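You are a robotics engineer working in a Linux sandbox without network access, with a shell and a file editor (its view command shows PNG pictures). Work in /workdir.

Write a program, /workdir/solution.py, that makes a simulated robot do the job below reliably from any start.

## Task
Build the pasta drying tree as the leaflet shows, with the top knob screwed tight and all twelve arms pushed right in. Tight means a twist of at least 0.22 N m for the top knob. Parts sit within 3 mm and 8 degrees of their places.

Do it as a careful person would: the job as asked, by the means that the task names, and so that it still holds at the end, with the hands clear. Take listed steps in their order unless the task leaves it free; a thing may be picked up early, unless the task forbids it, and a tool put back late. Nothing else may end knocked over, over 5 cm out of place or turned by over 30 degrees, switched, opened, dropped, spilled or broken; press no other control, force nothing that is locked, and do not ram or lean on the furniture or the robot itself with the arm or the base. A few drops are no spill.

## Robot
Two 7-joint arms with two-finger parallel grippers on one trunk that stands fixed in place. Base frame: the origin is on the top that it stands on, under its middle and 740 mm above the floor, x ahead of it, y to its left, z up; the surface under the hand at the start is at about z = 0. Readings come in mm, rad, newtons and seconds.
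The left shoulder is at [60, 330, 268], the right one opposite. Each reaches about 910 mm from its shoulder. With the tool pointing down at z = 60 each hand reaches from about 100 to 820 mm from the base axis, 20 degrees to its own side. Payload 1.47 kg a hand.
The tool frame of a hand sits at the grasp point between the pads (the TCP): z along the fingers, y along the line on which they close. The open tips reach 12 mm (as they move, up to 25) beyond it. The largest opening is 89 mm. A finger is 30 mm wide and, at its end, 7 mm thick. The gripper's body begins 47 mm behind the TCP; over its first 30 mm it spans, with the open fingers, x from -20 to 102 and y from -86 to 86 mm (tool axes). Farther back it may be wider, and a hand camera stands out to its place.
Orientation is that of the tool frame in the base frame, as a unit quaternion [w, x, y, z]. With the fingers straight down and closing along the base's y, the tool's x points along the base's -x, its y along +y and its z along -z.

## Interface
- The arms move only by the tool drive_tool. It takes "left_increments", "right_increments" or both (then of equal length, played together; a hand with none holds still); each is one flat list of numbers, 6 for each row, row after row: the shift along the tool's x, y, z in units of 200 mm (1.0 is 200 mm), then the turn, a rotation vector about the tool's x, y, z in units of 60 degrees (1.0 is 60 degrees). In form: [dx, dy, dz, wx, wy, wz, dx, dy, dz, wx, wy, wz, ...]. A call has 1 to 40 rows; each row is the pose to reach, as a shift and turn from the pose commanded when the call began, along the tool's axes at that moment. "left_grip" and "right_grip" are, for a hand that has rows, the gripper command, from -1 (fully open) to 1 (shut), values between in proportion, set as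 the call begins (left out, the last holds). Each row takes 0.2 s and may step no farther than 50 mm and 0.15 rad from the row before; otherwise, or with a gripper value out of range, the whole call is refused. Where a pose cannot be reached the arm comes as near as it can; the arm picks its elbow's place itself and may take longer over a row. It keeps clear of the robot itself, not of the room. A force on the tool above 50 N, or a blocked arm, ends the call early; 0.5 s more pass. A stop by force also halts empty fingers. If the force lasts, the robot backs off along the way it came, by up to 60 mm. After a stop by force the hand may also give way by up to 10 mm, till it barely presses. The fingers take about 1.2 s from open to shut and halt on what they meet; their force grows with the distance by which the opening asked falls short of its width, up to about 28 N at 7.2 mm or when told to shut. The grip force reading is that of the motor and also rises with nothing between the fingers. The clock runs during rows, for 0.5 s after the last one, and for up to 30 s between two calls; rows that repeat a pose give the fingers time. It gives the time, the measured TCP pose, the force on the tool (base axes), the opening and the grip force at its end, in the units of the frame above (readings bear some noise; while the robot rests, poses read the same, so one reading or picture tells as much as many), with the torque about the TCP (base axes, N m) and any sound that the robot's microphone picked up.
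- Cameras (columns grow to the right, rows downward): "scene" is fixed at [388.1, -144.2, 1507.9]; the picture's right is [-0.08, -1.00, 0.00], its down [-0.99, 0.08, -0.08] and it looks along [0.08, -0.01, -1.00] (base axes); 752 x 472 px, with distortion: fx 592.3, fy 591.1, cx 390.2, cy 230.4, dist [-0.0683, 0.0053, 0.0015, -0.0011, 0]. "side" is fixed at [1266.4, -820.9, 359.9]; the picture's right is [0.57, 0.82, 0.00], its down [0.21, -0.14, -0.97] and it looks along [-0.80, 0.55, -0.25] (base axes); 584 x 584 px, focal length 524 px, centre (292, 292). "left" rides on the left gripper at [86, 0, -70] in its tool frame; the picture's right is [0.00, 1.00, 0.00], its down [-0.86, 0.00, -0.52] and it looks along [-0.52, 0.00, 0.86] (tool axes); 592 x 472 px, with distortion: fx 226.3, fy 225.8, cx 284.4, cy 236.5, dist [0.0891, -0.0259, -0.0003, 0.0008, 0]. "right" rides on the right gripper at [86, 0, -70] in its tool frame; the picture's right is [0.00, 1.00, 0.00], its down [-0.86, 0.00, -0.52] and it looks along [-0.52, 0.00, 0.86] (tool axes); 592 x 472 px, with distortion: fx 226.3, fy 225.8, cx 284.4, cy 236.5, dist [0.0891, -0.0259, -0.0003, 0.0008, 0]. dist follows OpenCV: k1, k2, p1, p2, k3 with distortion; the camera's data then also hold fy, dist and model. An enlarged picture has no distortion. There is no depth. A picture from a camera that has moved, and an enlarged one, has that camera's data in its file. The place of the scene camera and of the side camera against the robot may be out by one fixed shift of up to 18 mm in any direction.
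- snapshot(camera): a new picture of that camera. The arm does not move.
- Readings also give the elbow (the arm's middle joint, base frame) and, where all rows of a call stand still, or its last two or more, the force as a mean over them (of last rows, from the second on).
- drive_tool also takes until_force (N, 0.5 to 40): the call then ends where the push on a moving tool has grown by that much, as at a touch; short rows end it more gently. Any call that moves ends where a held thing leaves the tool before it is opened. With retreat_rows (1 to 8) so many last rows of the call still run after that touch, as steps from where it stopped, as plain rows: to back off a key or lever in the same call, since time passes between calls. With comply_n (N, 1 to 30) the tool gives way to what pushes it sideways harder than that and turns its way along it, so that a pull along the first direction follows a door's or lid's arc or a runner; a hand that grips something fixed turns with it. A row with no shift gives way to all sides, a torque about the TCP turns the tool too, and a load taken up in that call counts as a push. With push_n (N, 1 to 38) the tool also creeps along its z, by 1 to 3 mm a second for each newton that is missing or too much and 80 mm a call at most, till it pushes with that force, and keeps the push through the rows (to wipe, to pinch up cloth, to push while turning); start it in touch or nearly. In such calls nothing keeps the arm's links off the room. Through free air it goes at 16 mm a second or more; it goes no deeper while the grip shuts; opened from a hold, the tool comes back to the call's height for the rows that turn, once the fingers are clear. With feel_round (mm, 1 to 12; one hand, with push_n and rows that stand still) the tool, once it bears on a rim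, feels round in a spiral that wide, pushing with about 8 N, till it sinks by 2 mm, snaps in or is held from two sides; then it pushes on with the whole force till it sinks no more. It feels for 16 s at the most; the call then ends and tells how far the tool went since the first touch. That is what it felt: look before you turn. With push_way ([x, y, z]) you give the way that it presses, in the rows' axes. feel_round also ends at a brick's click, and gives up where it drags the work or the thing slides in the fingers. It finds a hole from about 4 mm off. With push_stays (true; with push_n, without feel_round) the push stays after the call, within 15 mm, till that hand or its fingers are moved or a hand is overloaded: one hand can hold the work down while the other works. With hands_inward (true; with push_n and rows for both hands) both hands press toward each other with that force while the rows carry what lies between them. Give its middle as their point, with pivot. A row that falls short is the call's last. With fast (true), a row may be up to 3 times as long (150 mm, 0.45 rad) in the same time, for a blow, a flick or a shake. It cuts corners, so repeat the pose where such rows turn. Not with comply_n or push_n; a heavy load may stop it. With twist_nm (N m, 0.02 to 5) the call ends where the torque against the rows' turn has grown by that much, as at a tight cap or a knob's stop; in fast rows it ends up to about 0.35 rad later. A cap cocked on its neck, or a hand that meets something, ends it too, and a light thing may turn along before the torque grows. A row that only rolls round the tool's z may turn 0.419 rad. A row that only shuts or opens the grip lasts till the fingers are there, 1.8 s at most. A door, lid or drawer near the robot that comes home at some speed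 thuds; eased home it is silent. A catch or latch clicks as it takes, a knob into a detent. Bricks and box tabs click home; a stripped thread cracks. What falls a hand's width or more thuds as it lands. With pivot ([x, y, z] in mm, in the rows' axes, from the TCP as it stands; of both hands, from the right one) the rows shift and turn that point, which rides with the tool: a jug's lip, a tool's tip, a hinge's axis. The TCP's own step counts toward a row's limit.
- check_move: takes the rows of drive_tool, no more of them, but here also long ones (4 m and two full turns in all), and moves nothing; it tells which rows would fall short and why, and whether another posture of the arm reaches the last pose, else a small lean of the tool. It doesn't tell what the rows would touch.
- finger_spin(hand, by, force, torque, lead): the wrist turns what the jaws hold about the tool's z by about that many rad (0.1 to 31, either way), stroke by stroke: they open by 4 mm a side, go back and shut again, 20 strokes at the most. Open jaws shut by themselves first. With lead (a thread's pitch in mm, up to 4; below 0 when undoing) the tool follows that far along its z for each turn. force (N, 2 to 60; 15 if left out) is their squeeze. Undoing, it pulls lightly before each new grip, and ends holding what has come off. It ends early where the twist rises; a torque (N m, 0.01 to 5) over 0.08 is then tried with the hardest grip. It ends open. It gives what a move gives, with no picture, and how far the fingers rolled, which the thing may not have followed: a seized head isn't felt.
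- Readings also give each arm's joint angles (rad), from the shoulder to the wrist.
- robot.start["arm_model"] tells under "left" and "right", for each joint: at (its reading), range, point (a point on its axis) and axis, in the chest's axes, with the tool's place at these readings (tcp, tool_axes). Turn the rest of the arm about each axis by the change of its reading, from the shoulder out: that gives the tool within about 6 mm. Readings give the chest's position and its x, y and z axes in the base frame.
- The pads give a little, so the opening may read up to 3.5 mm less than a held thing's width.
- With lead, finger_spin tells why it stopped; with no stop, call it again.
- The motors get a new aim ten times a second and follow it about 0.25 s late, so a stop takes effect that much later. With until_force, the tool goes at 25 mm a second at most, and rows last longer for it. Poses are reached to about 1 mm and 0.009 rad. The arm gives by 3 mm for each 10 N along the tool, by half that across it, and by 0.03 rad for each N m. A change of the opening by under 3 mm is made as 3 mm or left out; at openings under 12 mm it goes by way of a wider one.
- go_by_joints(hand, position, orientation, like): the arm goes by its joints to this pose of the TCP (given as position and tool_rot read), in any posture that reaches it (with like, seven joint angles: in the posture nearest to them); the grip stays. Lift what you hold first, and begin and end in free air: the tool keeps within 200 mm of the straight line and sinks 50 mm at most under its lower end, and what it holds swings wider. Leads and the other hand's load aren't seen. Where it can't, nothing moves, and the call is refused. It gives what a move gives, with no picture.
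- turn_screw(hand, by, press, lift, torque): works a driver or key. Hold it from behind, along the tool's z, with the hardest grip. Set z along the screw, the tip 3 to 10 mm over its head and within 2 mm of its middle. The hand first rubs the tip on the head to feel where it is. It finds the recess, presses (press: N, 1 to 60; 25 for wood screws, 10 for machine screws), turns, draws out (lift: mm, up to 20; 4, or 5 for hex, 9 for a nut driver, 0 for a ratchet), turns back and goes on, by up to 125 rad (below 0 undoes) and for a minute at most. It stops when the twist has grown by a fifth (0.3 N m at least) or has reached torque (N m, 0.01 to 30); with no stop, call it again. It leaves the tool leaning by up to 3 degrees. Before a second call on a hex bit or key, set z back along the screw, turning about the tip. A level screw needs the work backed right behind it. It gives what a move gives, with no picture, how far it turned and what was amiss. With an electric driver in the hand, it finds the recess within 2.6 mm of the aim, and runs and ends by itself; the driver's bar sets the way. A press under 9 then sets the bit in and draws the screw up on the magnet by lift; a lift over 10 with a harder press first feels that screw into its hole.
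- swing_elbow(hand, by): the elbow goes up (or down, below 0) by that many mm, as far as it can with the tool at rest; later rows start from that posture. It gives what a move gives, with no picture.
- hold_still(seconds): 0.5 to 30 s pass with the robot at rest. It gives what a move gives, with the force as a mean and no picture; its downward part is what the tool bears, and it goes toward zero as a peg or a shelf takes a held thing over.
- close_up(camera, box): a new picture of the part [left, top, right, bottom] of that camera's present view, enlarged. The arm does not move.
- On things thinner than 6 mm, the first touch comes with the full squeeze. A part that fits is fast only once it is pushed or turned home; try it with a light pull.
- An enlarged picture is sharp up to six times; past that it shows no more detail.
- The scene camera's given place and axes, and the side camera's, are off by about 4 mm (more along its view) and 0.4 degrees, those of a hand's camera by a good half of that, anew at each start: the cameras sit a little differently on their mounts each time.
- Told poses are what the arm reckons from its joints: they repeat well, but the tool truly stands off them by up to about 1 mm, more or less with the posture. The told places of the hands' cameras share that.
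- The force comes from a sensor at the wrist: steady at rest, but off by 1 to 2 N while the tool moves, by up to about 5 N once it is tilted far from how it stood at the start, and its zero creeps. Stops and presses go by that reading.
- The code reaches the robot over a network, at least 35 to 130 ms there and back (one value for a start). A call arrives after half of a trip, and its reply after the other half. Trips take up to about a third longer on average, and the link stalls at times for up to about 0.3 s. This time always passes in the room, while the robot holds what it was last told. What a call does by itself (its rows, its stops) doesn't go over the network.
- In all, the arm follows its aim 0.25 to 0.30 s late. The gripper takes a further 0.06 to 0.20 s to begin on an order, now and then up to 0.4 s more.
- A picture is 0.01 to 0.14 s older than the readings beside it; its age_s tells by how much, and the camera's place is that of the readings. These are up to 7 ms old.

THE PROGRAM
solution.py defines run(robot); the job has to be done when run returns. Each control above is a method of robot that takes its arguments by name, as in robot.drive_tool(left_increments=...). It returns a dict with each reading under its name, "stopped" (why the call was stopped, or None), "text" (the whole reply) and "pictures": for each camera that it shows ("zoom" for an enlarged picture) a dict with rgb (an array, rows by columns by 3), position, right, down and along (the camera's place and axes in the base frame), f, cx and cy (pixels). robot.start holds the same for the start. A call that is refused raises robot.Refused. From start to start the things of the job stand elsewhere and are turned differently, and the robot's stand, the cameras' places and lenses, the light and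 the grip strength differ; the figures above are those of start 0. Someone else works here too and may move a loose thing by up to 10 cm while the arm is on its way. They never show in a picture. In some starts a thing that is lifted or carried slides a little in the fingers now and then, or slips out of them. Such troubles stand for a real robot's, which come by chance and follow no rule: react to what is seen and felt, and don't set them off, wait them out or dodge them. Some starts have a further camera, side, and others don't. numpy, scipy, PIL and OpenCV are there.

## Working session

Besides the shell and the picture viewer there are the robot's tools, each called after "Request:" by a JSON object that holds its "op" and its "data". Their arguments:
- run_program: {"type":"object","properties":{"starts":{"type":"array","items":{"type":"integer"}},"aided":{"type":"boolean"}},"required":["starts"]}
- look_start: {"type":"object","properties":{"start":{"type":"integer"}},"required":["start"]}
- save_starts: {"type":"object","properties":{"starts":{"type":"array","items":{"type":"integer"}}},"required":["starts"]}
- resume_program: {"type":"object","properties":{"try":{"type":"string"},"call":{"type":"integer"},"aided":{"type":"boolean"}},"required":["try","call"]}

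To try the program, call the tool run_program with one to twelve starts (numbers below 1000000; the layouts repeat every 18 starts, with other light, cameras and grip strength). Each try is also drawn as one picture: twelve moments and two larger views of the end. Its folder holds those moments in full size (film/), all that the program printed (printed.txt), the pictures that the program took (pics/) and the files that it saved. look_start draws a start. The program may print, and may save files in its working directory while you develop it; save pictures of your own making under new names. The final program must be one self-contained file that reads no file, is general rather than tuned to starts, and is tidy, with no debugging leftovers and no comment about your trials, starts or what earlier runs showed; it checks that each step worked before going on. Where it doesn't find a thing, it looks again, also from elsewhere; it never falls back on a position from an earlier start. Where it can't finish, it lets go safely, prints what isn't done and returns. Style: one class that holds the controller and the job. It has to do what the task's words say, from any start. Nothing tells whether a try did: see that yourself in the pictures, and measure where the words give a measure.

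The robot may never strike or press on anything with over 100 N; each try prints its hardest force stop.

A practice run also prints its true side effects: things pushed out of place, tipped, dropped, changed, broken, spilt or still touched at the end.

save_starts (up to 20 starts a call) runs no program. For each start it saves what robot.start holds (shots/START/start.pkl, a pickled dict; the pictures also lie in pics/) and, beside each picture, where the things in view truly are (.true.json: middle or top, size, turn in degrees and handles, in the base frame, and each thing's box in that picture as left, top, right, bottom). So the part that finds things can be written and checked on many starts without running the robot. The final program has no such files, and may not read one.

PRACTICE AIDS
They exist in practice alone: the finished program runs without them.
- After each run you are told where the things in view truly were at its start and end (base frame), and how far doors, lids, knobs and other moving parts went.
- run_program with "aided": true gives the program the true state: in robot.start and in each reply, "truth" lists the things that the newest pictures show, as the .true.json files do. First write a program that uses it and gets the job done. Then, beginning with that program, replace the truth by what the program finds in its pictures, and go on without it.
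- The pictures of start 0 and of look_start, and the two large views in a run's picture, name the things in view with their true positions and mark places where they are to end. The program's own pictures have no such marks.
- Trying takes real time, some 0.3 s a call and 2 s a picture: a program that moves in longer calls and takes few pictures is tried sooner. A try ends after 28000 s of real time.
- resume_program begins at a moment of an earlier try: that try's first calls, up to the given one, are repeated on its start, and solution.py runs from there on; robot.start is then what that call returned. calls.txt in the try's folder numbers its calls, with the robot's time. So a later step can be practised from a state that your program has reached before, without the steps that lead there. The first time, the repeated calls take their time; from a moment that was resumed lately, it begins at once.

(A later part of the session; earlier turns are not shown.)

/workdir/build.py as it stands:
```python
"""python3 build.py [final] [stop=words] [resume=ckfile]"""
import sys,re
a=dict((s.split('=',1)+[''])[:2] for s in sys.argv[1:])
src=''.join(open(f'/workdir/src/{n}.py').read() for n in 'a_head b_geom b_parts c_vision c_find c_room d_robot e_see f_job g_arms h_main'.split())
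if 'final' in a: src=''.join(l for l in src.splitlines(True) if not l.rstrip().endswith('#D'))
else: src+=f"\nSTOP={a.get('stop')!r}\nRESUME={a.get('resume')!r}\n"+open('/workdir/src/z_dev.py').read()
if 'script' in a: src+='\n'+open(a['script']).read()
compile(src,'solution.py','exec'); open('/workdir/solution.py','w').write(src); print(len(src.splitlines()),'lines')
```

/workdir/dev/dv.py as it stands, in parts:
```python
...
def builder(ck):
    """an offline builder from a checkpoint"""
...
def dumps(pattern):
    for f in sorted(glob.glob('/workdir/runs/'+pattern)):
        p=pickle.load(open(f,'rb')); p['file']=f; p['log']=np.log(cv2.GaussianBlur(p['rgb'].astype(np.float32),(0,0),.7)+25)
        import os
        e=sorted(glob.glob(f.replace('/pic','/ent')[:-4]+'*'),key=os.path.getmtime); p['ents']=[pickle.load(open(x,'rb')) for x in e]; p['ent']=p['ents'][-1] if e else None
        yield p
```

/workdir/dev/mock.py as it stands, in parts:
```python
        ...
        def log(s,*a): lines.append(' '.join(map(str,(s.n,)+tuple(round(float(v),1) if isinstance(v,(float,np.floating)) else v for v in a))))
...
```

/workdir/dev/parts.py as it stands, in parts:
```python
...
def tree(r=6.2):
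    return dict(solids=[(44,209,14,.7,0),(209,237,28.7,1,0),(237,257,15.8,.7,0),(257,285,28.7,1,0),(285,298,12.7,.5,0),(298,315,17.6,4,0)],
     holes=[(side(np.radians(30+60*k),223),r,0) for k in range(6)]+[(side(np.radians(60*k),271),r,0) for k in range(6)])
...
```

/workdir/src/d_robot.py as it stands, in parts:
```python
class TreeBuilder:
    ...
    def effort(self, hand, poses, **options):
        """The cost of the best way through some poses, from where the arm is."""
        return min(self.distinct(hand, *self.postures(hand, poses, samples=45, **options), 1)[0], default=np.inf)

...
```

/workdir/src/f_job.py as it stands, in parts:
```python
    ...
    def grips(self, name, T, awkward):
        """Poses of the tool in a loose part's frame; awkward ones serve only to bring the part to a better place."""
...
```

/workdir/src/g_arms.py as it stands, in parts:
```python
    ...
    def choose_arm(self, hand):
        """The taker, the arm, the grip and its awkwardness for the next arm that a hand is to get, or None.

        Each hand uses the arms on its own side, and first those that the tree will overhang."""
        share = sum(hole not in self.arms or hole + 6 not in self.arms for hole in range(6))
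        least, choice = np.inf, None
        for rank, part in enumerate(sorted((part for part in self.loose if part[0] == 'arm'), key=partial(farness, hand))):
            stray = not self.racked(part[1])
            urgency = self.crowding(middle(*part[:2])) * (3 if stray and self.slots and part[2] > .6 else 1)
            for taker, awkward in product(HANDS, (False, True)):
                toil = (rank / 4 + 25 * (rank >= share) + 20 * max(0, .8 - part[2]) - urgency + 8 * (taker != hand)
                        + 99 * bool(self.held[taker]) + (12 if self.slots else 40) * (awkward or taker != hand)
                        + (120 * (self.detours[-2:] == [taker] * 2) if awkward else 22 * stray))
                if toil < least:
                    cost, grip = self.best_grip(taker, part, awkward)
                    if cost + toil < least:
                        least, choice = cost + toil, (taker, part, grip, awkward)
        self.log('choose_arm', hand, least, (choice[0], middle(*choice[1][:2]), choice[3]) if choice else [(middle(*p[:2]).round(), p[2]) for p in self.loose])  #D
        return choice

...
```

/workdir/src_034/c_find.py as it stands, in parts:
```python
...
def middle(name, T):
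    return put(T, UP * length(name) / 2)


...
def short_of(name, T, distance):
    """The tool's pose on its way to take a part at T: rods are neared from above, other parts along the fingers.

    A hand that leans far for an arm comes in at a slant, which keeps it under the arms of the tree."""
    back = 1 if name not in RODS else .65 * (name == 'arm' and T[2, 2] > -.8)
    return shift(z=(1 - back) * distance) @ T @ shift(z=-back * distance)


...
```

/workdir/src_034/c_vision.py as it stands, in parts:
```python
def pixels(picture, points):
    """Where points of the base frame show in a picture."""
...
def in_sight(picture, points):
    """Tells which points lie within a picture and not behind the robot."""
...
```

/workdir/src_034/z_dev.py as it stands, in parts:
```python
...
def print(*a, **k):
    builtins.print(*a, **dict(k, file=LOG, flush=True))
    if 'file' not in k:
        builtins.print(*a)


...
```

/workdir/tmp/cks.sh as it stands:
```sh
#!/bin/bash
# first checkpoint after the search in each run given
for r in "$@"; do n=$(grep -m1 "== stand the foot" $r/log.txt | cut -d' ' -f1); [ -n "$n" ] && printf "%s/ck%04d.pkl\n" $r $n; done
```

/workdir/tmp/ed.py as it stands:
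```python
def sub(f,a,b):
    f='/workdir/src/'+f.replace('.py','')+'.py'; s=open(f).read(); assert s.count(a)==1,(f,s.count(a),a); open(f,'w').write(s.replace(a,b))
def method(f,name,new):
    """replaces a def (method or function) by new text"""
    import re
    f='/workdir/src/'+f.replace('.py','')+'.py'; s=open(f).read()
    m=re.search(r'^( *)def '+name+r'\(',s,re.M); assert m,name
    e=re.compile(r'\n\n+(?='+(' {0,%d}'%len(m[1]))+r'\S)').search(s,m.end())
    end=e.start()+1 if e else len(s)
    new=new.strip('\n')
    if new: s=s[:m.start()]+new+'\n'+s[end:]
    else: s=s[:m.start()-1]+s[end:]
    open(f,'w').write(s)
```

```bash
cd /workdir; cat > tmp/t69.py <<'EOF'
import sys; sys.path.insert(0,'/workdir/dev')
from dv import *
b,G=builder('/workdir/tmp/mockck97.pkl')
print(b.tree[:3,3], b.arms, [(n,G.middle(n,T),T[:3,2],c) for n,T,c in b.loose])
part=[p for p in b.loose if p[0]=='arm'] or None
if part: part=part[0]
name,T,_=part
for h in G.HANDS:
  for i,grip in enumerate(b.grips(name,T,True)):
    poses=[G.short_of(name,T@grip,70),T@grip]
    e=b.effort(h,poses,width=24); e2=b.effort(h,poses,width=24,things=np.zeros((0,7)))
    room=b.room; b.room=room*0+999; e3=b.effort(h,poses,width=24); b.room=room
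    if min(e,e2,e3)<99: print(h,i,round(e,1),round(e2,1),round(e3,1))
EOF
python3 tmp/t69.py; cat tmp/room.py | head -30
```

```text
[ 390.   -320.01    0.  ] {5: True, 11: True, 3: True, 9: True, 1: True, 7: True, 2: True, 8: True, 0: True, 6: True} []
"""room.py out ck... : top views of cloud heights, height map, table and arms"""
import sys; sys.path.insert(0,'/workdir/dev')
from dv import *
ims=[]
for ck in sys.argv[2:]:
    b,G=builder(ck); H=G.height_map(b.cloud,b.known); S=3
    im=np.zeros(H.shape+(3,),np.uint8)+40; im[b.table]=(60,90,110); im[(b.bare>0)&b.table]=(70,130,160)
    col=cv2.applyColorMap(np.uint8(np.clip(H/700,0,1)*255),cv2.COLORMAP_JET); im[H>0]=col[H>0]; im[H>1000]=(90,0,90)
    im=cv2.resize(im,None,fx=S,fy=S,interpolation=cv2.INTER_NEAREST)
    def px(p): return (int((p[1]-G.MAP_CORNER[1]+5)/10*S),int((p[0]-G.MAP_CORNER[0]+5)/10*S))
    for p in b.cloud[(b.cloud[:,2]>65)&(b.cloud[:,2]<700)][::8]:
        u=px(p)
        if 0<=u[1]<im.shape[0] and 0<=u[0]<im.shape[1]: im[u[1],u[0]]=255
    for h in G.HANDS:
        for c in b.as_capsules(h,b.joints(h)): cv2.circle(im,px(c[3:]),int(c[6]/10*S),(0,255,0),1)
    for n,T,c in b.loose: cv2.line(im,px(T[:3,3]),px(G.put(T,G.UP*G.length(n))),(0,0,255),4)
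    ims.append(im[::-1,::-1])
k=min(len(ims),3); ims+=[ims[0]*0]*(-len(ims)%k); cv2.imwrite(sys.argv[1],np.vstack([np.hstack(ims[i:i+k]) for i in range(0,len(ims),k)]))Traceback (most recent call last):
  File "/workdir/tmp/t69.py", line 7, in <module>
    name,T,_=part
    ^^^^^^^^
TypeError: cannot unpack non-iterable NoneType object
```

```bash
cd /workdir; cat > tmp/t69.py <<'EOF'
import sys; sys.path.insert(0,'/workdir/dev')
from dv import *
b,G=builder('/workdir/tmp/mockck97.pkl')
for n,T in b.true: print(n,G.middle(n,T),T[:3,2])
name,T=b.true[-1]
for h in G.HANDS:
  for i,grip in enumerate(b.grips(name,T,True)):
    poses=[G.short_of(name,T@grip,70),T@grip]
    e=b.effort(h,poses,width=24); e2=b.effort(h,poses,width=24,things=np.zeros((0,7)))
    room=b.room; b.room=room*0+999; e3=b.effort(h,poses,width=24); b.room=room
    if min(e,e2,e3)<99: print(h,i,round(e,1),round(e2,1),round(e3,1))
EOF
python3 tmp/t69.py | head -60; python3 tmp/room.py tmp/r.png tmp/mockck97.pkl
```

```text
arm [ 358.26 -521.4     6.  ] [-0.49  0.87  0.  ]
left 12 inf 8.5 inf
left 28 inf 5.5 inf
right 0 inf inf 1.8
right 1 inf inf 2.3
right 3 inf inf 3.3
right 5 inf inf 3.0
right 7 inf inf 5.7
right 10 inf 5.0 inf
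right 12 inf 6.3 inf
right 13 inf inf 2.7
right 14 inf 7.5 inf
right 15 inf inf 5.4
right 16 inf inf 1.2
right 17 inf inf 1.9
right 19 inf inf 2.4
right 21 inf inf 3.4
right 23 inf inf 6.1
right 24 inf 4.7 inf
right 25 inf 5.1 inf
right 26 inf 4.8 inf
right 28 inf 5.4 inf
right 29 inf inf 2.9
right 30 inf 7.6 inf
right 31 inf inf 5.3
right 32 inf inf 0.8
right 33 inf inf 1.9
right 35 inf inf 2.5
right 37 inf inf 3.5
right 39 inf inf 6.2
```

View /workdir/tmp/r.png

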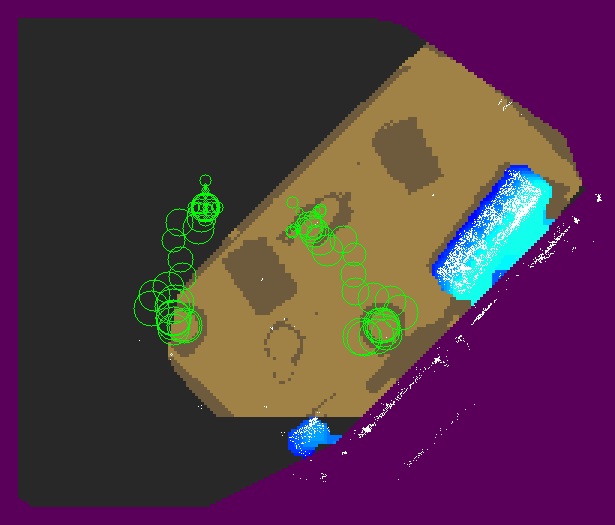

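```bash
cd /workdir; python3 - <<'EOF'
import sys; sys.path.insert(0,'tmp')
from ed import *
sub('g_arms',"(120 * (self.detours[-2:] == [taker] * 2) if awkward else 22 * stray)","(7 * len(self.detours) + 120 * (self.detours[-2:] == [taker] * 2) if awkward else 22 * stray)")
EOF
grep -n -B8 -A3 "BAD chart" tmp/mock131.txt | cut -c1-200; echo; tail -32 tmp/mock104.txt | cut -c1-200; grep -n -B6 -A3 "^53[01] " tmp/mock111.txt | cut -c1-200
```

```text
1-92 == look for the parts
2-92 glance [  0. -20.   0.] right 4.3
3-95   found [('arm', np.float64(1.8)), ('arm', np.float64(1.8)), ('knob', 0.9), ('arm', np.float64(1.8)), ('arm', np.float64(0.9))]
4-95 glance [  40. -440.    0.] left 2.6
5:104 BAD chart left gap -52 other ball 26
6-104   found [('foot', 0.9)]
7-104 glance [200. 380.   0.] right 1.8
8-113   found [('arm', np.float64(0.9)), ('arm', np.float64(1.8)), ('arm', np.float64(1.8)), ('arm', np.float64(1.8))]

209 rolls -3.6
209 == screw the knob tight
211 == push in 12 arms
211 ease [30.  30.  30.  30.   8.4  2.   2.6  1.8  8.3 30.  30. ]
211 turn -15.0 right 0.6
213   locate right [0. 0. 0.] [0. 0. 0.] [1.]
217   torque [0, 0, 0] [0 0 0]
218   torque [0, 0, 0] [0 0 0]
220   locate right [0. 0. 0.] [0. 0. 0.] [1.]
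220 pair 1 -61 1.9
220 choose_arm left 1.0 ('left', array([305., 132.,  22.]), False)
226 take left arm [0.01 0.   0.01] 12
228 choose_arm right -13.5 ('right', array([ 594., -417.,   18.]), True)
235 take right arm [-0.    0.   -0.01] 12
237 put_away right right arm [305. 132.  22.]
240   hold right arm 1.0 1.0 [0. 0. 0. 0. 0. 0.] tip [0. 0. 0.] 
244 choose_arm right 0.1 ('right', array([ 666., -453.,   22.]), False)
251 take right arm [-0.  0. -0.] 12
253 face 1 2.0
261   hold left arm 1.0 1.0 [ 0. -0.  0.  0.  0.  0.] tip [0. 0. 0.] 
261   hold right arm 1.0 1.0 [ 0.  0.  0. -0. -0. -0.] tip [0. 0. 0.] 
261   locate left [0. 0. 0.] [0. 0. 0.] [1. 1.]
261   locate right [0. 0. 0.] [0. 0. 0.] [1. 1.]
261   locate left [0. 0. 0.] [0. 0. 0.] [1. 1.]
261   locate right [0. 0. 0.] [0. 0. 0.] [1. 1.]
265 tap 0 0 ['left', 'right'] 58.0 23.0
267 entered [] 23.0 23.0 [-3 -3]
Could not push in 12 arms: the left hand did not get to its place
271 == push in 12 arms
271 pair 1 -61 1.9
271 face 1 1.2
277 DROP [ 153.36 -128.28    6.  ] 317.2
200-518   torque [0, 0, 0] [0 0 0]
201-519   torque [0, 0, 0] [0 0 0]
202-521   locate right [0. 0. 0.] [0. 0. 0.] [1. 1. 1. 1. 1. 1. 1. 1. 1.]
203-521 pair 6 -91 1.7
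204-521 choose_arm left 2.5 ('left', array([380.,  97.,  22.]), False)
205-528 take left arm [ 0.01 -0.02 -0.01] 12
206:530 choose_arm right 10.3 ('right', array([ 288.48, -464.72,    6.  ]), True)
207-541 take right arm [ 0.01 -0.03 -0.29] 12
208-543 put_away right right arm [ 520. -490.    6.]
209-549   hold right arm 1.0 1.0 [ 0. -0.  0.  0.  0.  0.] tip [0. 0. 0.] 
```

```bash
cd /workdir; export OMP_NUM_THREADS=1 OPENBLAS_NUM_THREADS=1; tmp/cks.sh runs/033_start110 runs/034_start128 | DROP=1 xargs -P2 -n1 timeout 270 python3 dev/mock.py; python3 build.py; rm -rf src_035; cp -r src src_035; python3 - <<'EOF'
# the new colour-cast lines, tried on a stored picture
import sys; sys.path.insert(0,'/workdir/dev')
from dv import *
b,G=builder(sorted(glob.glob('/workdir/runs/034_start127/ck*.pkl'))[1])
p=next(dumps('034_start127/pic00*.pkl')); pts=b.cloud[G.in_sight(p,b.cloud)]
for P in (pts,pts[:0]):
    columns,rows=np.int32(G.pixels(p,P[np.abs(P[:,2])<12][::30])).T
    w=[.58]; w.extend(np.log(p['rgb'][rows,columns]+25.)@(1,0,-1)); print(len(w),np.median(w))
cast=np.float32([0,0,max(0,.58-np.median(w))]); print((p['log']-cast).dtype)
EOF
```

```text
128 layout 2 site [170. -20.] calls 935 moved 11 turns 6 noroute 1 cpu 55 | Could not stand the foot: no good place for the tree is known; Could not stand the foot: no good place for the tree is known; Could not push in 10 arms: the arm is not in the left hand as it should be; Could not push in 6 arms: the arm is not in the right hand as it should be; Could not push in 2 arms: the right hand did not get an arm; Could not push in 2 arms: the right hand did not get an arm; Could not push in 2 arms: the arm is not in the right hand as it should be; The tree is built.
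110 layout 2 site [170. -20.] calls 823 moved 8 turns 6 noroute 3 cpu 56 | Could not push in 10 arms: the arm is not in the left hand as it should be; Could not push in 6 arms: the arm is not in the right hand as it should be; Could not push in 2 arms: the arm is not in the right hand as it should be; The tree is built.
2317 lines
3903 0.41721612464368274
1 0.58
float32
```

Request:
{"op": "run_program", "data": {"starts": [140,141,142,143,144,145,146,147,148,149,150,151]}}

```text
start 140: the program ran to its end; ended at 1599 s after 1216 calls; force stops 0; side effects: none; picture: runs/035_start140/film.png
truly, at the start (base frame, mm): marble foot middle [377.0, -291.0, 22.0], turned -46.0 degrees; beech post middle [497.0, -99.0, 30.0], turned 33.0 degrees; noodle wand middle [463.0, -143.0, 21.0], turned 33.0 degrees; beech spacer middle [301.0, -81.0, 10.0], turned -43.0 degrees; cherry hub middle [490.0, -489.0, 14.0], turned 68.0 degrees; drying arm middle [778.0, -360.0, 22.0], turned 130.0 degrees; drying arm middle [750.0, -383.0, 22.0], turned 130.0 degrees; drying arm middle [722.0, -407.0, 22.0], turned 130.0 degrees; drying arm middle [694.0, -430.0, 22.0], turned 130.0 degrees; drying arm middle [666.0, -453.0, 22.0], turned 130.0 degrees; drying arm middle [594.0, -417.0, 18.0], turned 124.0 degrees; walnut hub middle [675.0, -229.0, 14.0], turned 42.0 degrees; drying arm middle [382.0, 108.0, 6.0], turned 101.0 degrees; drying arm middle [305.0, 132.0, 22.0], turned 115.0 degrees; drying arm middle [271.0, 116.0, 22.0], turned 115.0 degrees; drying arm middle [238.0, 101.0, 22.0], turned 115.0 degrees
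truly, at the end (base frame, mm): marble foot middle [377.0, -291.0, 22.0], turned -7.0 degrees; beech post middle [377.0, -291.0, 157.0], turned 172.0 degrees; noodle wand middle [426.0, -329.0, 108.0], turned 163.0 degrees; beech spacer middle [377.0, -291.0, 247.0], turned -55.0 degrees; cherry hub middle [377.0, -291.0, 223.0], turned 115.0 degrees; drying arm middle [455.0, -251.0, 269.0], turned 27.0 degrees; drying arm middle [428.0, -219.0, 221.0], turned 55.0 degrees; drying arm middle [451.0, -339.0, 269.0], turned -33.0 degrees; drying arm middle [464.0, -300.0, 221.0], turned -5.0 degrees; drying arm middle [413.0, -371.0, 221.0], turned -66.0 degrees; drying arm middle [382.0, -203.0, 271.0], turned -93.0 degrees; walnut hub middle [377.0, -291.0, 271.0], turned -3.0 degrees; drying arm middle [289.0, -283.0, 220.0], turned -5.0 degrees; drying arm middle [326.0, -363.0, 222.0], turned 55.0 degrees; drying arm middle [298.0, -331.0, 270.0], turned 27.0 degrees; drying arm middle [303.0, -243.0, 270.0], turned -33.0 degrees
Could not bring far parts nearer: the left hand did not get hold of the arm
Could not bring far parts nearer: the left hand did not get hold of the arm
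Could not push in 6 arms: the hands found no way to the tree
The tree is built.

start 141: the program ran to its end; ended at 1395 s after 1008 calls; force stops 0; side effects: none; picture: runs/035_start141/film.png
truly, at the start (base frame, mm): marble foot middle [343.0, -285.0, 22.0], turned -73.0 degrees; beech post middle [486.0, -108.0, 30.0], turned 40.0 degrees; noodle wand middle [457.0, -155.0, 21.0], turned 40.0 degrees; beech spacer middle [247.0, -74.0, 10.0], turned -147.0 degrees; cherry hub middle [612.0, -598.0, 14.0], turned -174.0 degrees; drying arm middle [747.0, -366.0, 22.0], turned 120.0 degrees; drying arm middle [716.0, -384.0, 22.0], turned 120.0 degrees; drying arm middle [684.0, -403.0, 22.0], turned 120.0 degrees; drying arm middle [653.0, -421.0, 22.0], turned 120.0 degrees; drying arm middle [622.0, -439.0, 22.0], turned 120.0 degrees; drying arm middle [499.0, -461.0, 6.0], turned 56.0 degrees; walnut hub middle [675.0, -198.0, 14.0], turned -66.0 degrees; drying arm middle [297.0, 178.0, 22.0], turned 134.0 degrees; drying arm middle [271.0, 153.0, 22.0], turned 134.0 degrees; drying arm middle [244.0, 127.0, 22.0], turned 134.0 degrees; drying arm middle [219.0, 102.0, 22.0], turned 134.0 degrees
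truly, at the end (base frame, mm): marble foot middle [397.0, -289.0, 22.0], turned 120.0 degrees; beech post middle [397.0, -289.0, 157.0], turned 119.0 degrees; noodle wand middle [397.0, -227.0, 108.0], turned -38.0 degrees; beech spacer middle [397.0, -289.0, 247.0], turned -89.0 degrees; cherry hub middle [397.0, -289.0, 223.0], turned -2.0 degrees; drying arm middle [485.0, -292.0, 221.0], turned -2.0 degrees; drying arm middle [473.0, -245.0, 270.0], turned 30.0 degrees; drying arm middle [397.0, -201.0, 271.0], turned -90.0 degrees; drying arm middle [443.0, -214.0, 221.0], turned -122.0 degrees; drying arm middle [355.0, -211.0, 221.0], turned 118.0 degrees; drying arm middle [350.0, -364.0, 221.0], turned 58.0 degrees; walnut hub middle [397.0, -289.0, 271.0], turned 120.0 degrees; drying arm middle [438.0, -367.0, 221.0], turned 118.0 degrees; drying arm middle [309.0, -286.0, 222.0], turned -2.0 degrees; drying arm middle [320.0, -333.0, 271.0], turned 30.0 degrees; drying arm middle [320.0, -246.0, 270.0], turned -30.0 degrees
The tree is built.

start 142: the program ran to its end; ended at 1331 s after 993 calls; force stops 0; side effects: none; picture: runs/035_start142/film.png
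truly, at the start (base frame, mm): marble foot middle [331.0, -283.0, 22.0], turned -75.0 degrees; beech post middle [492.0, -56.0, 30.0], turned 39.0 degrees; noodle wand middle [462.0, -103.0, 21.0], turned 39.0 degrees; beech spacer middle [66.0, -93.0, 10.0], turned 148.0 degrees; cherry hub middle [536.0, -237.0, 14.0], turned 91.0 degrees; drying arm middle [745.0, -407.0, 22.0], turned 143.0 degrees; drying arm middle [724.0, -436.0, 22.0], turned 143.0 degrees; drying arm middle [701.0, -465.0, 22.0], turned 143.0 degrees; drying arm middle [679.0, -494.0, 22.0], turned 143.0 degrees; drying arm middle [658.0, -523.0, 22.0], turned 143.0 degrees; drying arm middle [636.0, -551.0, 22.0], turned 143.0 degrees; walnut hub middle [503.0, -348.0, 14.0], turned -47.0 degrees; drying arm middle [296.0, 155.0, 22.0], turned 132.0 degrees; drying arm middle [269.0, 131.0, 22.0], turned 132.0 degrees; drying arm middle [241.0, 106.0, 22.0], turned 132.0 degrees; drying arm middle [214.0, 82.0, 22.0], turned 132.0 degrees
truly, at the end (base frame, mm): marble foot middle [391.0, -269.0, 22.0], turned -4.0 degrees; beech post middle [391.0, -269.0, 157.0], turned -1.0 degrees; noodle wand middle [443.0, -303.0, 108.0], turned -161.0 degrees; beech spacer middle [391.0, -269.0, 247.0], turned 26.0 degrees; cherry hub middle [391.0, -269.0, 223.0], turned 118.0 degrees; drying arm middle [313.0, -309.0, 269.0], turned -153.0 degrees; drying arm middle [317.0, -221.0, 269.0], turned 147.0 degrees; drying arm middle [386.0, -357.0, 270.0], turned -93.0 degrees; drying arm middle [350.0, -191.0, 221.0], turned 118.0 degrees; drying arm middle [439.0, -195.0, 221.0], turned 58.0 degrees; drying arm middle [480.0, -273.0, 221.0], turned -2.0 degrees; walnut hub middle [391.0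, -269.0, 271.0], turned 57.0 degrees; drying arm middle [303.0, -267.0, 221.0], turned -1.0 degrees; drying arm middle [395.0, -181.0, 271.0], turned -92.0 degrees; drying arm middle [432.0, -347.0, 222.0], turned 118.0 degrees; drying arm middle [465.0, -317.0, 270.0], turned 147.0 degrees
The tree is built.

start 143: the program ran to its end; ended at 2526 s after 1730 calls; force stops 0; side effects: none; picture: runs/035_start143/film.png
truly, at the start (base frame, mm): marble foot middle [155.0, -202.0, 22.0], turned -52.0 degrees; beech post middle [438.0, -64.0, 30.0], turned 57.0 degrees; noodle wand middle [424.0, -118.0, 21.0], turned 57.0 degrees; beech spacer middle [99.0, 2.0, 10.0], turned -131.0 degrees; cherry hub middle [354.0, -269.0, 14.0], turned -122.0 degrees; drying arm middle [626.0, -233.0, 22.0], turned 166.0 degrees; drying arm middle [618.0, -268.0, 22.0], turned 166.0 degrees; drying arm middle [609.0, -304.0, 22.0], turned 166.0 degrees; drying arm middle [601.0, -339.0, 22.0], turned 166.0 degrees; drying arm middle [592.0, -374.0, 22.0], turned 166.0 degrees; drying arm middle [456.0, -388.0, 6.0], turned 138.0 degrees; walnut hub middle [426.0, -493.0, 14.0], turned -173.0 degrees; drying arm middle [262.0, 225.0, 6.0], turned -51.0 degrees; drying arm middle [172.0, 208.0, 22.0], turned 133.0 degrees; drying arm middle [144.0, 183.0, 22.0], turned 133.0 degrees; drying arm middle [118.0, 159.0, 22.0], turned 133.0 degrees
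truly, at the end (base frame, mm): marble foot middle [232.0, -50.0, 22.0], turned -15.0 degrees; beech post middle [232.0, -50.0, 157.0], turned -72.0 degrees; noodle wand middle [277.0, -93.0, 108.0], turned 98.0 degrees; beech spacer middle [232.0, -49.0, 247.0], turned -57.0 degrees; cherry hub middle [232.0, -49.0, 223.0], turned -12.0 degrees; drying arm middle [259.0, -133.0, 220.0], turned -72.0 degrees; drying arm middle [148.0, -75.0, 269.0], turned -163.0 degrees; drying arm middle [292.0, 16.0, 220.0], turned 48.0 degrees; drying arm middle [146.0, -31.0, 221.0], turned 168.0 degrees; drying arm middle [206.0, 35.0, 221.0], turned 108.0 degrees; drying arm middle [168.0, 11.0, 272.0], turned 137.0 degrees; walnut hub middle [232.0, -49.0, 271.0], turned 107.0 degrees; drying arm middle [297.0, -109.0, 269.0], turned -43.0 degrees; drying arm middle [317.0, -24.0, 269.0], turned -163.0 degrees; drying arm middle [173.0, -115.0, 221.0], turned 48.0 degrees; drying arm middle [214.0, -136.0, 270.0], turned 78.0 degrees
Could not stand the foot: the cherry is not where it was
Could not push in 10 arms: the left hand did not get hold of the arm
Could not push in 2 arms: the left hand did not get hold of the arm
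Could not push in 2 arms: the left hand found no way
Could not push in 2 arms: the left hand did not get hold of the arm
Could not push in 2 arms: the left hand did not get hold of the arm
Could not push in 2 arms: the left hand did not get hold of the arm
The tree is built.

start 144: the program ran to its end; ended at 2000 s after 1570 calls; force stops 0; side effects: none; picture: runs/035_start144/film.png
truly, at the start (base frame, mm): marble foot middle [405.0, -214.0, 22.0], turned -43.0 degrees; beech post middle [556.0, -63.0, 30.0], turned 51.0 degrees; noodle wand middle [536.0, -115.0, 21.0], turned 51.0 degrees; beech spacer middle [133.0, -224.0, 10.0], turned 109.0 degrees; cherry hub middle [610.0, -290.0, 14.0], turned -73.0 degrees; drying arm middle [725.0, -387.0, 22.0], turned 160.0 degrees; drying arm middle [713.0, -421.0, 22.0], turned 160.0 degrees; drying arm middle [701.0, -456.0, 22.0], turned 160.0 degrees; drying arm middle [689.0, -490.0, 22.0], turned 160.0 degrees; drying arm middle [677.0, -523.0, 22.0], turned 160.0 degrees; drying arm middle [665.0, -557.0, 22.0], turned 160.0 degrees; walnut hub middle [511.0, -436.0, 14.0], turned -1.0 degrees; drying arm middle [394.0, 163.0, 6.0], turned -10.0 degrees; drying arm middle [328.0, 107.0, 22.0], turned 155.0 degrees; drying arm middle [312.0, 74.0, 22.0], turned 155.0 degrees; drying arm middle [297.0, 41.0, 22.0], turned 155.0 degrees
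truly, at the end (base frame, mm): marble foot middle [404.0, -216.0, 22.0], turned -7.0 degrees; beech post middle [404.0, -216.0, 157.0], turned -65.0 degrees; noodle wand middle [454.0, -253.0, 108.0], turned 138.0 degrees; beech spacer middle [405.0, -216.0, 247.0], turned -47.0 degrees; cherry hub middle [405.0, -216.0, 223.0], turned -4.0 degrees; drying arm middle [398.0, -304.0, 273.0], turned -94.0 degrees; drying arm middle [479.0, -264.0, 268.0], turned -33.0 degrees; drying arm middle [483.0, -176.0, 269.0], turned 27.0 degrees; drying arm middle [454.0, -143.0, 221.0], turned 56.0 degrees; drying arm middle [493.0, -222.0, 221.0], turned -4.0 degrees; drying arm middle [443.0, -295.0, 220.0], turned -64.0 degrees; walnut hub middle [405.0, -216.0, 271.0], turned 57.0 degrees; drying arm middle [409.0, -128.0, 268.0], turned -93.0 degrees; drying arm middle [326.0, -257.0, 268.0], turned 27.0 degrees; drying arm middle [330.0, -168.0, 268.0], turned -33.0 degrees; drying arm middle [355.0, -289.0, 221.0], turned 56.0 degrees
Could not fit the spacer: the right hand did not get hold of the spacer
Could not fit the walnut: the walnut does not go in
Could not push in 2 arms: an arm did not go into its hole
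The tree is built.

start 145: the program ran to its end; ended at 1858 s after 1356 calls; force stops 0; side effects: none; picture: runs/035_start145/film.png
truly, at the start (base frame, mm): marble foot middle [229.0, -217.0, 22.0], turned -177.0 degrees; beech post middle [413.0, -304.0, 30.0], turned -4.0 degrees; noodle wand middle [359.0, -318.0, 21.0], turned -4.0 degrees; beech spacer middle [317.0, -45.0, 10.0], turned 163.0 degrees; cherry hub middle [121.0, -450.0, 14.0], turned -153.0 degrees; drying arm middle [465.0, -550.0, 22.0], turned 92.0 degrees; drying arm middle [429.0, -551.0, 22.0], turned 92.0 degrees; drying arm middle [392.0, -552.0, 22.0], turned 92.0 degrees; drying arm middle [356.0, -554.0, 22.0], turned 92.0 degrees; drying arm middle [320.0, -555.0, 22.0], turned 92.0 degrees; drying arm middle [283.0, -513.0, 22.0], turned 92.0 degrees; walnut hub middle [210.0, -658.0, 14.0], turned -162.0 degrees; drying arm middle [477.0, -22.0, 6.0], turned -94.0 degrees; drying arm middle [410.0, 65.0, 22.0], turned 90.0 degrees; drying arm middle [373.0, 65.0, 22.0], turned 90.0 degrees; drying arm middle [337.0, 65.0, 22.0], turned 90.0 degrees
truly, at the end (base frame, mm): marble foot middle [411.0, 277.0, 22.0], turned 1.0 degrees; beech post middle [411.0, 277.0, 157.0], turned -118.0 degrees; noodle wand middle [466.0, 248.0, 108.0], turned 85.0 degrees; beech spacer middle [411.0, 277.0, 247.0], turned 73.0 degrees; cherry hub middle [411.0, 277.0, 223.0], turned -178.0 degrees; drying arm middle [336.0, 232.0, 269.0], turned -149.0 degrees; drying arm middle [334.0, 320.0, 270.0], turned -29.0 degrees; drying arm middle [453.0, 355.0, 221.0], turned 62.0 degrees; drying arm middle [323.0, 274.0, 221.0], turned 2.0 degrees; drying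 arm middle [365.0, 352.0, 221.0], turned -58.0 degrees; drying arm middle [412.0, 189.0, 272.0], turned -89.0 degrees; walnut hub middle [411.0, 277.0, 271.0], turned -119.0 degrees; drying arm middle [486.0, 323.0, 268.0], turned 32.0 degrees; drying arm middle [370.0, 199.0, 221.0], turned 62.0 degrees; drying arm middle [458.0, 202.0, 221.0], turned 122.0 degrees; drying arm middle [499.0, 280.0, 221.0], turned -178.0 degrees
Could not stand the foot: the left elbow has no room
Could not push in 10 arms: the right hand did not get hold of the arm
Could not push in 2 arms: the right hand did not get hold of the arm
The tree is built.

start 146: the program ran to its end; ended at 2848 s after 2005 calls; force stops 0; side effects: none; picture: runs/035_start146/film.png
truly, at the start (base frame, mm): marble foot middle [11.0, -164.0, 22.0], turned 92.0 degrees; beech post middle [266.0, -191.0, 30.0], turned -24.0 degrees; noodle wand middle [211.0, -185.0, 21.0], turned -24.0 degrees; beech spacer middle [-118.0, -41.0, 10.0], turned 116.0 degrees; cherry hub middle [252.0, -416.0, 14.0], turned -83.0 degrees; drying arm middle [311.0, -676.0, 6.0], turned 83.0 degrees; drying arm middle [270.0, -566.0, 22.0], turned 72.0 degrees; drying arm middle [235.0, -555.0, 22.0], turned 72.0 degrees; drying arm middle [201.0, -544.0, 22.0], turned 72.0 degrees; drying arm middle [166.0, -533.0, 22.0], turned 72.0 degrees; drying arm middle [84.0, -493.0, 10.0], turned 141.0 degrees; walnut hub middle [47.0, -593.0, 14.0], turned -88.0 degrees; drying arm middle [316.0, 135.0, 22.0], turned 83.0 degrees; drying arm middle [280.0, 139.0, 22.0], turned 83.0 degrees; drying arm middle [243.0, 144.0, 22.0], turned 83.0 degrees; drying arm middle [208.0, 148.0, 22.0],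 turned 83.0 degrees
truly, at the end (base frame, mm): marble foot middle [171.0, -12.0, 22.0], turned 161.0 degrees; beech post middle [171.0, -12.0, 157.0], turned -79.0 degrees; noodle wand middle [130.0, 35.0, 108.0], turned -86.0 degrees; beech spacer middle [171.0, -11.0, 247.0], turned -23.0 degrees; cherry hub middle [171.0, -12.0, 223.0], turned -140.0 degrees; drying arm middle [140.0, -95.0, 268.0], turned -110.0 degrees; drying arm middle [88.0, 19.0, 221.0], turned -20.0 degrees; drying arm middle [155.0, 75.0, 221.0], turned -80.0 degrees; drying arm middle [238.0, 45.0, 221.0], turned -140.0 degrees; drying arm middle [84.0, -27.0, 269.0], turned -170.0 degrees; drying arm middle [231.0, -84.0, 269.0], turned 129.0 degrees; walnut hub middle [171.0, -12.0, 271.0], turned 40.0 degrees; drying arm middle [254.0, -41.0, 221.0], turned -20.0 degrees; drying arm middle [187.0, -98.0, 221.0], turned -79.0 degrees; drying arm middle [103.0, -68.0, 221.0], turned -140.0 degrees; drying arm middle [258.0, 3.0, 269.0], turned 10.0 degrees
Could not stand the foot: the left hand did not get hold of the arm
Could not fit the spacer: the left hand did not get hold of the spacer
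Could not fit the spacer: the right hand did not get hold of the spacer
Could not push in 2 arms: an arm did not go into its hole
Could not push in 2 arms: an arm did not go into its hole
Could not push in 2 arms: the arm met nothing to lie on
Could not push in 2 arms: the arm met nothing to lie on
Could not push in 2 arms: the arm met nothing to lie on
Could not push in 2 arms: the arm met nothing to lie on
Could not push in 2 arms: the arm met nothing to lie on
Could not push in 2 arms: the arm met nothing to lie on
Could not push in 2 arms: the left hand found no way
Could not clear the left hand: the left hand found no way
Could not clear the left hand: the arm met nothing to lie on
Not done: push in 2 arms

start 147: the program ran to its end; ended at 1849 s after 1369 calls; force stops 0; side effects: none; picture: runs/035_start147/film.png
truly, at the start (base frame, mm): marble foot middle [367.0, -272.0, 22.0], turned -1.0 degrees; beech post middle [550.0, -91.0, 30.0], turned 34.0 degrees; noodle wand middle [515.0, -135.0, 21.0], turned 34.0 degrees; beech spacer middle [125.0, -25.0, 10.0], turned -156.0 degrees; cherry hub middle [532.0, -390.0, 14.0], turned -140.0 degrees; drying arm middle [833.0, -288.0, 10.0], turned 145.0 degrees; drying arm middle [762.0, -297.0, 22.0], turned 123.0 degrees; drying arm middle [731.0, -317.0, 22.0], turned 123.0 degrees; drying arm middle [701.0, -337.0, 22.0], turned 123.0 degrees; drying arm middle [670.0, -356.0, 22.0], turned 123.0 degrees; drying arm middle [640.0, -376.0, 22.0], turned 123.0 degrees; walnut hub middle [619.0, -522.0, 14.0], turned 2.0 degrees; drying arm middle [406.0, 121.0, 22.0], turned 133.0 degrees; drying arm middle [380.0, 97.0, 22.0], turned 133.0 degrees; drying arm middle [352.0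, 72.0, 22.0], turned 133.0 degrees; drying arm middle [326.0, 47.0, 22.0], turned 133.0 degrees
truly, at the end (base frame, mm): marble foot middle [419.0, -220.0, 22.0], turned -177.0 degrees; beech post middle [419.0, -220.0, 157.0], turned -59.0 degrees; noodle wand middle [364.0, -192.0, 108.0], turned -96.0 degrees; beech spacer middle [419.0, -220.0, 247.0], turned -34.0 degrees; cherry hub middle [419.0, -220.0, 223.0], turned 2.0 degrees; drying arm middle [413.0, -132.0, 268.0], turned -86.0 degrees; drying arm middle [492.0, -171.0, 269.0], turned 34.0 degrees; drying arm middle [424.0, -308.0, 270.0], turned -87.0 degrees; drying arm middle [498.0, -260.0, 268.0], turned 153.0 degrees; drying arm middle [507.0, -218.0, 221.0], turned -179.0 degrees; drying arm middle [373.0, -145.0, 220.0], turned 122.0 degrees; walnut hub middle [419.0, -220.0, 271.0], turned -177.0 degrees; drying arm middle [377.0, -298.0, 221.0], turned 61.0 degrees; drying arm middle [331.0, -223.0, 220.0], turned -178.0 degrees; drying arm middle [345.0, -269.0, 268.0], turned -146.0 degrees; drying arm middle [340.0, -181.0, 270.0], turned 153.0 degrees
Could not bring far parts nearer: the right hand did not get hold of the arm
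Could not bring far parts nearer: the right hand did not get hold of the arm
The tree is built.

start 148: the program ran to its end; ended at 2032 s after 1527 calls; force stops 0; side effects: none; picture: runs/035_start148/film.png
truly, at the start (base frame, mm): marble foot middle [348.0, -279.0, 22.0], turned 6.0 degrees; beech post middle [437.0, -50.0, 30.0], turned 51.0 degrees; noodle wand middle [417.0, -102.0, 21.0], turned 51.0 degrees; beech spacer middle [211.0, -90.0, 10.0], turned -163.0 degrees; cherry hub middle [500.0, -370.0, 14.0], turned -143.0 degrees; drying arm middle [713.0, -340.0, 22.0], turned 138.0 degrees; drying arm middle [689.0, -367.0, 22.0], turned 138.0 degrees; drying arm middle [665.0, -395.0, 22.0], turned 138.0 degrees; drying arm middle [641.0, -421.0, 22.0], turned 138.0 degrees; drying arm middle [617.0, -448.0, 22.0], turned 138.0 degrees; drying arm middle [593.0, -475.0, 22.0], turned 138.0 degrees; walnut hub middle [610.0, -211.0, 14.0], turned 118.0 degrees; drying arm middle [288.0, 123.0, 22.0], turned 115.0 degrees; drying arm middle [255.0, 108.0, 22.0], turned 115.0 degrees; drying arm middle [221.0, 93.0, 22.0], turned 115.0 degrees; drying arm middle [188.0, 77.0, 22.0], turned 115.0 degrees
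truly, at the end (base frame, mm): marble foot middle [389.0, -261.0, 22.0], turned 121.0 degrees; beech post middle [389.0, -261.0, 157.0], turned -118.0 degrees; noodle wand middle [388.0, -199.0, 108.0], turned -161.0 degrees; beech spacer middle [389.0, -261.0, 247.0], turned 34.0 degrees; cherry hub middle [389.0, -261.0, 223.0], turned 2.0 degrees; drying arm middle [389.0, -349.0, 271.0], turned -90.0 degrees; drying arm middle [342.0, -186.0, 220.0], turned 122.0 degrees; drying arm middle [388.0, -173.0, 271.0], turned -89.0 degrees; drying arm middle [312.0, -218.0, 268.0], turned 151.0 degrees; drying arm middle [431.0, -183.0, 221.0], turned 62.0 degrees; drying arm middle [477.0, -258.0, 221.0], turned 2.0 degrees; walnut hub middle [389.0, -261.0, 271.0], turned -120.0 degrees; drying arm middle [436.0, -336.0, 221.0], turned 122.0 degrees; drying arm middle [466.0, -304.0, 269.0], turned 151.0 degrees; drying arm middle [465.0, -217.0, 270.0], turned -150.0 degrees; drying arm middle [301.0, -264.0, 221.0], turned 2.0 degrees
Could not push in 4 arms: an arm did not go into its hole
Could not push in 4 arms: the hands found no way to the tree
Could not push in 4 arms: the hands found no way to the tree
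The tree is built.

start 149: the program ran to its end; ended at 2527 s after 1839 calls; force stops 0; side effects: none; picture: runs/035_start149/film.png
truly, at the start (base frame, mm): marble foot middle [337.0, -345.0, 22.0], turned -139.0 degrees; beech post middle [539.0, -73.0, 30.0], turned 45.0 degrees; noodle wand middle [514.0, -123.0, 21.0], turned 45.0 degrees; beech spacer middle [417.0, -237.0, 10.0], turned -53.0 degrees; cherry hub middle [551.0, -269.0, 14.0], turned 58.0 degrees; drying arm middle [785.0, -296.0, 22.0], turned 135.0 degrees; drying arm middle [760.0, -322.0, 22.0], turned 135.0 degrees; drying arm middle [734.0, -348.0, 22.0], turned 135.0 degrees; drying arm middle [708.0, -374.0, 22.0], turned 135.0 degrees; drying arm middle [683.0, -399.0, 22.0], turned 135.0 degrees; drying arm middle [657.0, -425.0, 22.0], turned 135.0 degrees; walnut hub middle [594.0, -567.0, 14.0], turned 34.0 degrees; drying arm middle [326.0, 202.0, 6.0], turned -23.0 degrees; drying arm middle [314.0, 123.0, 22.0], turned 135.0 degrees; drying arm middle [288.0, 97.0, 22.0], turned 135.0 degrees; drying arm middle [263.0, 72.0, 22.0], turned 135.0 degrees
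truly, at the end (base frame, mm): marble foot middle [385.0, -282.0, 22.0], turned 123.0 degrees; beech post middle [385.0, -282.0, 157.0], turned -178.0 degrees; noodle wand middle [382.0, -220.0, 108.0], turned -158.0 degrees; beech spacer middle [384.0, -282.0, 247.0], turned 158.0 degrees; cherry hub middle [385.0, -282.0, 223.0], turned -118.0 degrees; drying arm middle [459.0, -235.0, 268.0], turned 33.0 degrees; drying arm middle [427.0, -205.0, 221.0], turned 62.0 degrees; drying arm middle [381.0, -194.0, 271.0], turned -87.0 degrees; drying arm middle [389.0, -370.0, 270.0], turned -87.0 degrees; drying arm middle [339.0, -207.0, 221.0], turned 122.0 degrees; drying arm middle [297.0, -285.0, 220.0], turned -178.0 degrees; walnut hub middle [385.0, -282.0, 271.0], turned -117.0 degrees; drying arm middle [463.0, -323.0, 268.0], turned -28.0 degrees; drying arm middle [311.0, -330.0, 269.0], turned 33.0 degrees; drying arm middle [343.0, -360.0, 221.0], turned 62.0 degrees; drying arm middle [473.0, -279.0, 221.0], turned -178.0 degrees
Could not bring far parts nearer: the right hand did not get hold of the arm
Could not push in 4 arms: the arm is not where it was
Could not push in 4 arms: the arm is not where it was
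Could not push in 4 arms: the arm is not where it was
Could not push in 4 arms: the arm is not where it was
Could not push in 4 arms: the arm is not where it was
Could not push in 4 arms: an arm did not go into its hole
Could not push in 2 arms: the right hand did not get an arm
The tree is built.

start 150: the program ran to its end; ended at 1657 s after 1214 calls; force stops 1, the hardest at 50 N; side effects: none; picture: runs/035_start150/film.png
truly, at the start (base frame, mm): marble foot middle [319.0, -293.0, 22.0], turned -122.0 degrees; beech post middle [522.0, -65.0, 30.0], turned 24.0 degrees; noodle wand middle [481.0, -103.0, 21.0], turned 24.0 degrees; beech spacer middle [388.0, 56.0, 10.0], turned -7.0 degrees; cherry hub middle [477.0, -378.0, 14.0], turned 38.0 degrees; drying arm middle [843.0, -300.0, 6.0], turned -58.0 degrees; drying arm middle [750.0, -297.0, 22.0], turned 142.0 degrees; drying arm middle [727.0, -326.0, 22.0], turned 142.0 degrees; drying arm middle [705.0, -354.0, 22.0], turned 142.0 degrees; drying arm middle [683.0, -382.0, 22.0], turned 142.0 degrees; drying arm middle [567.0, -380.0, 6.0], turned 136.0 degrees; walnut hub middle [617.0, -247.0, 14.0], turned 131.0 degrees; drying arm middle [275.0, 256.0, 6.0], turned -50.0 degrees; drying arm middle [297.0, 145.0, 22.0], turned 139.0 degrees; drying arm middle [273.0, 117.0, 22.0], turned 139.0 degrees; drying arm middle [249.0, 90.0, 22.0], turned 139.0 degrees
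truly, at the end (base frame, mm): marble foot middle [383.0, -269.0, 22.0], turned -62.0 degrees; beech post middle [383.0, -269.0, 157.0], turned -1.0 degrees; noodle wand middle [381.0, -331.0, 108.0], turned 18.0 degrees; beech spacer middle [383.0, -269.0, 247.0], turned -70.0 degrees; cherry hub middle [383.0, -268.0, 223.0], turned 58.0 degrees; drying arm middle [384.0, -180.0, 271.0], turned -91.0 degrees; drying arm middle [342.0, -191.0, 221.0], turned 118.0 degrees; drying arm middle [383.0, -356.0, 270.0], turned -90.0 degrees; drying arm middle [430.0, -193.0, 221.0], turned 58.0 degrees; drying arm middle [472.0, -271.0, 221.0], turned -2.0 degrees; drying arm middle [337.0, -343.0, 221.0], turned 59.0 degrees; walnut hub middle [383.0, -268.0, 271.0], turned 119.0 degrees; drying arm middle [307.0, -312.0, 270.0], turned -151.0 degrees; drying arm middle [295.0, -266.0, 221.0], turned -1.0 degrees; drying arm middle [426.0, -346.0, 221.0], turned 119.0 degrees; drying arm middle [459.0, -313.0, 270.0], turned 149.0 degrees
Could not stand the foot: the right hand did not get hold of the foot
Could not stand the foot: the foot is not where it was
The tree is built.

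start 151: the program ran to its end; ended at 1375 s after 1023 calls; force stops 0; side effects: none; picture: runs/035_start151/film.png
truly, at the start (base frame, mm): marble foot middle [330.0, -315.0, 22.0], turned -53.0 degrees; beech post middle [422.0, -102.0, 30.0], turned 35.0 degrees; noodle wand middle [389.0, -146.0, 21.0], turned 35.0 degrees; beech spacer middle [250.0, -83.0, 10.0], turned -44.0 degrees; cherry hub middle [431.0, -461.0, 14.0], turned 122.0 degrees; drying arm middle [705.0, -369.0, 22.0], turned 118.0 degrees; drying arm middle [674.0, -386.0, 22.0], turned 118.0 degrees; drying arm middle [641.0, -403.0, 22.0], turned 118.0 degrees; drying arm middle [609.0, -420.0, 22.0], turned 118.0 degrees; drying arm middle [577.0, -437.0, 22.0], turned 118.0 degrees; drying arm middle [546.0, -454.0, 22.0], turned 118.0 degrees; walnut hub middle [551.0, -280.0, 14.0], turned 179.0 degrees; drying arm middle [301.0, 127.0, 22.0], turned 124.0 degrees; drying arm middle [271.0, 107.0, 22.0], turned 124.0 degrees; drying arm middle [240.0, 87.0, 22.0], turned 124.0 degrees; drying arm middle [210.0, 67.0, 22.0], turned 124.0 degrees
truly, at the end (base frame, mm): marble foot middle [397.0, -316.0, 22.0], turned 43.0 degrees; beech post middle [397.0, -315.0, 157.0], turned 164.0 degrees; noodle wand middle [458.0, -302.0, 108.0], turned -174.0 degrees; beech spacer middle [398.0, -316.0, 247.0], turned -33.0 degrees; cherry hub middle [397.0, -315.0, 223.0], turned -138.0 degrees; drying arm middle [457.0, -380.0, 270.0], turned 132.0 degrees; drying arm middle [371.0, -399.0, 270.0], turned -108.0 degrees; drying arm middle [311.0, -334.0, 269.0], turned 12.0 degrees; drying arm middle [314.0, -288.0, 221.0], turned -18.0 degrees; drying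 arm middle [379.0, -229.0, 221.0], turned -78.0 degrees; drying arm middle [463.0, -256.0, 221.0], turned -138.0 degrees; walnut hub middle [397.0, -315.0, 271.0], turned -138.0 degrees; drying arm middle [338.0, -250.0, 273.0], turned 132.0 degrees; drying arm middle [416.0, -402.0, 221.0], turned 102.0 degrees; drying arm middle [332.0, -374.0, 221.0], turned 42.0 degrees; drying arm middle [481.0, -343.0, 222.0], turned 162.0 degrees
Could not push in 10 arms: the arm is not in the left hand as it should be
Could not push in 2 arms: the arm is not in the left hand as it should be
The tree is built.
```

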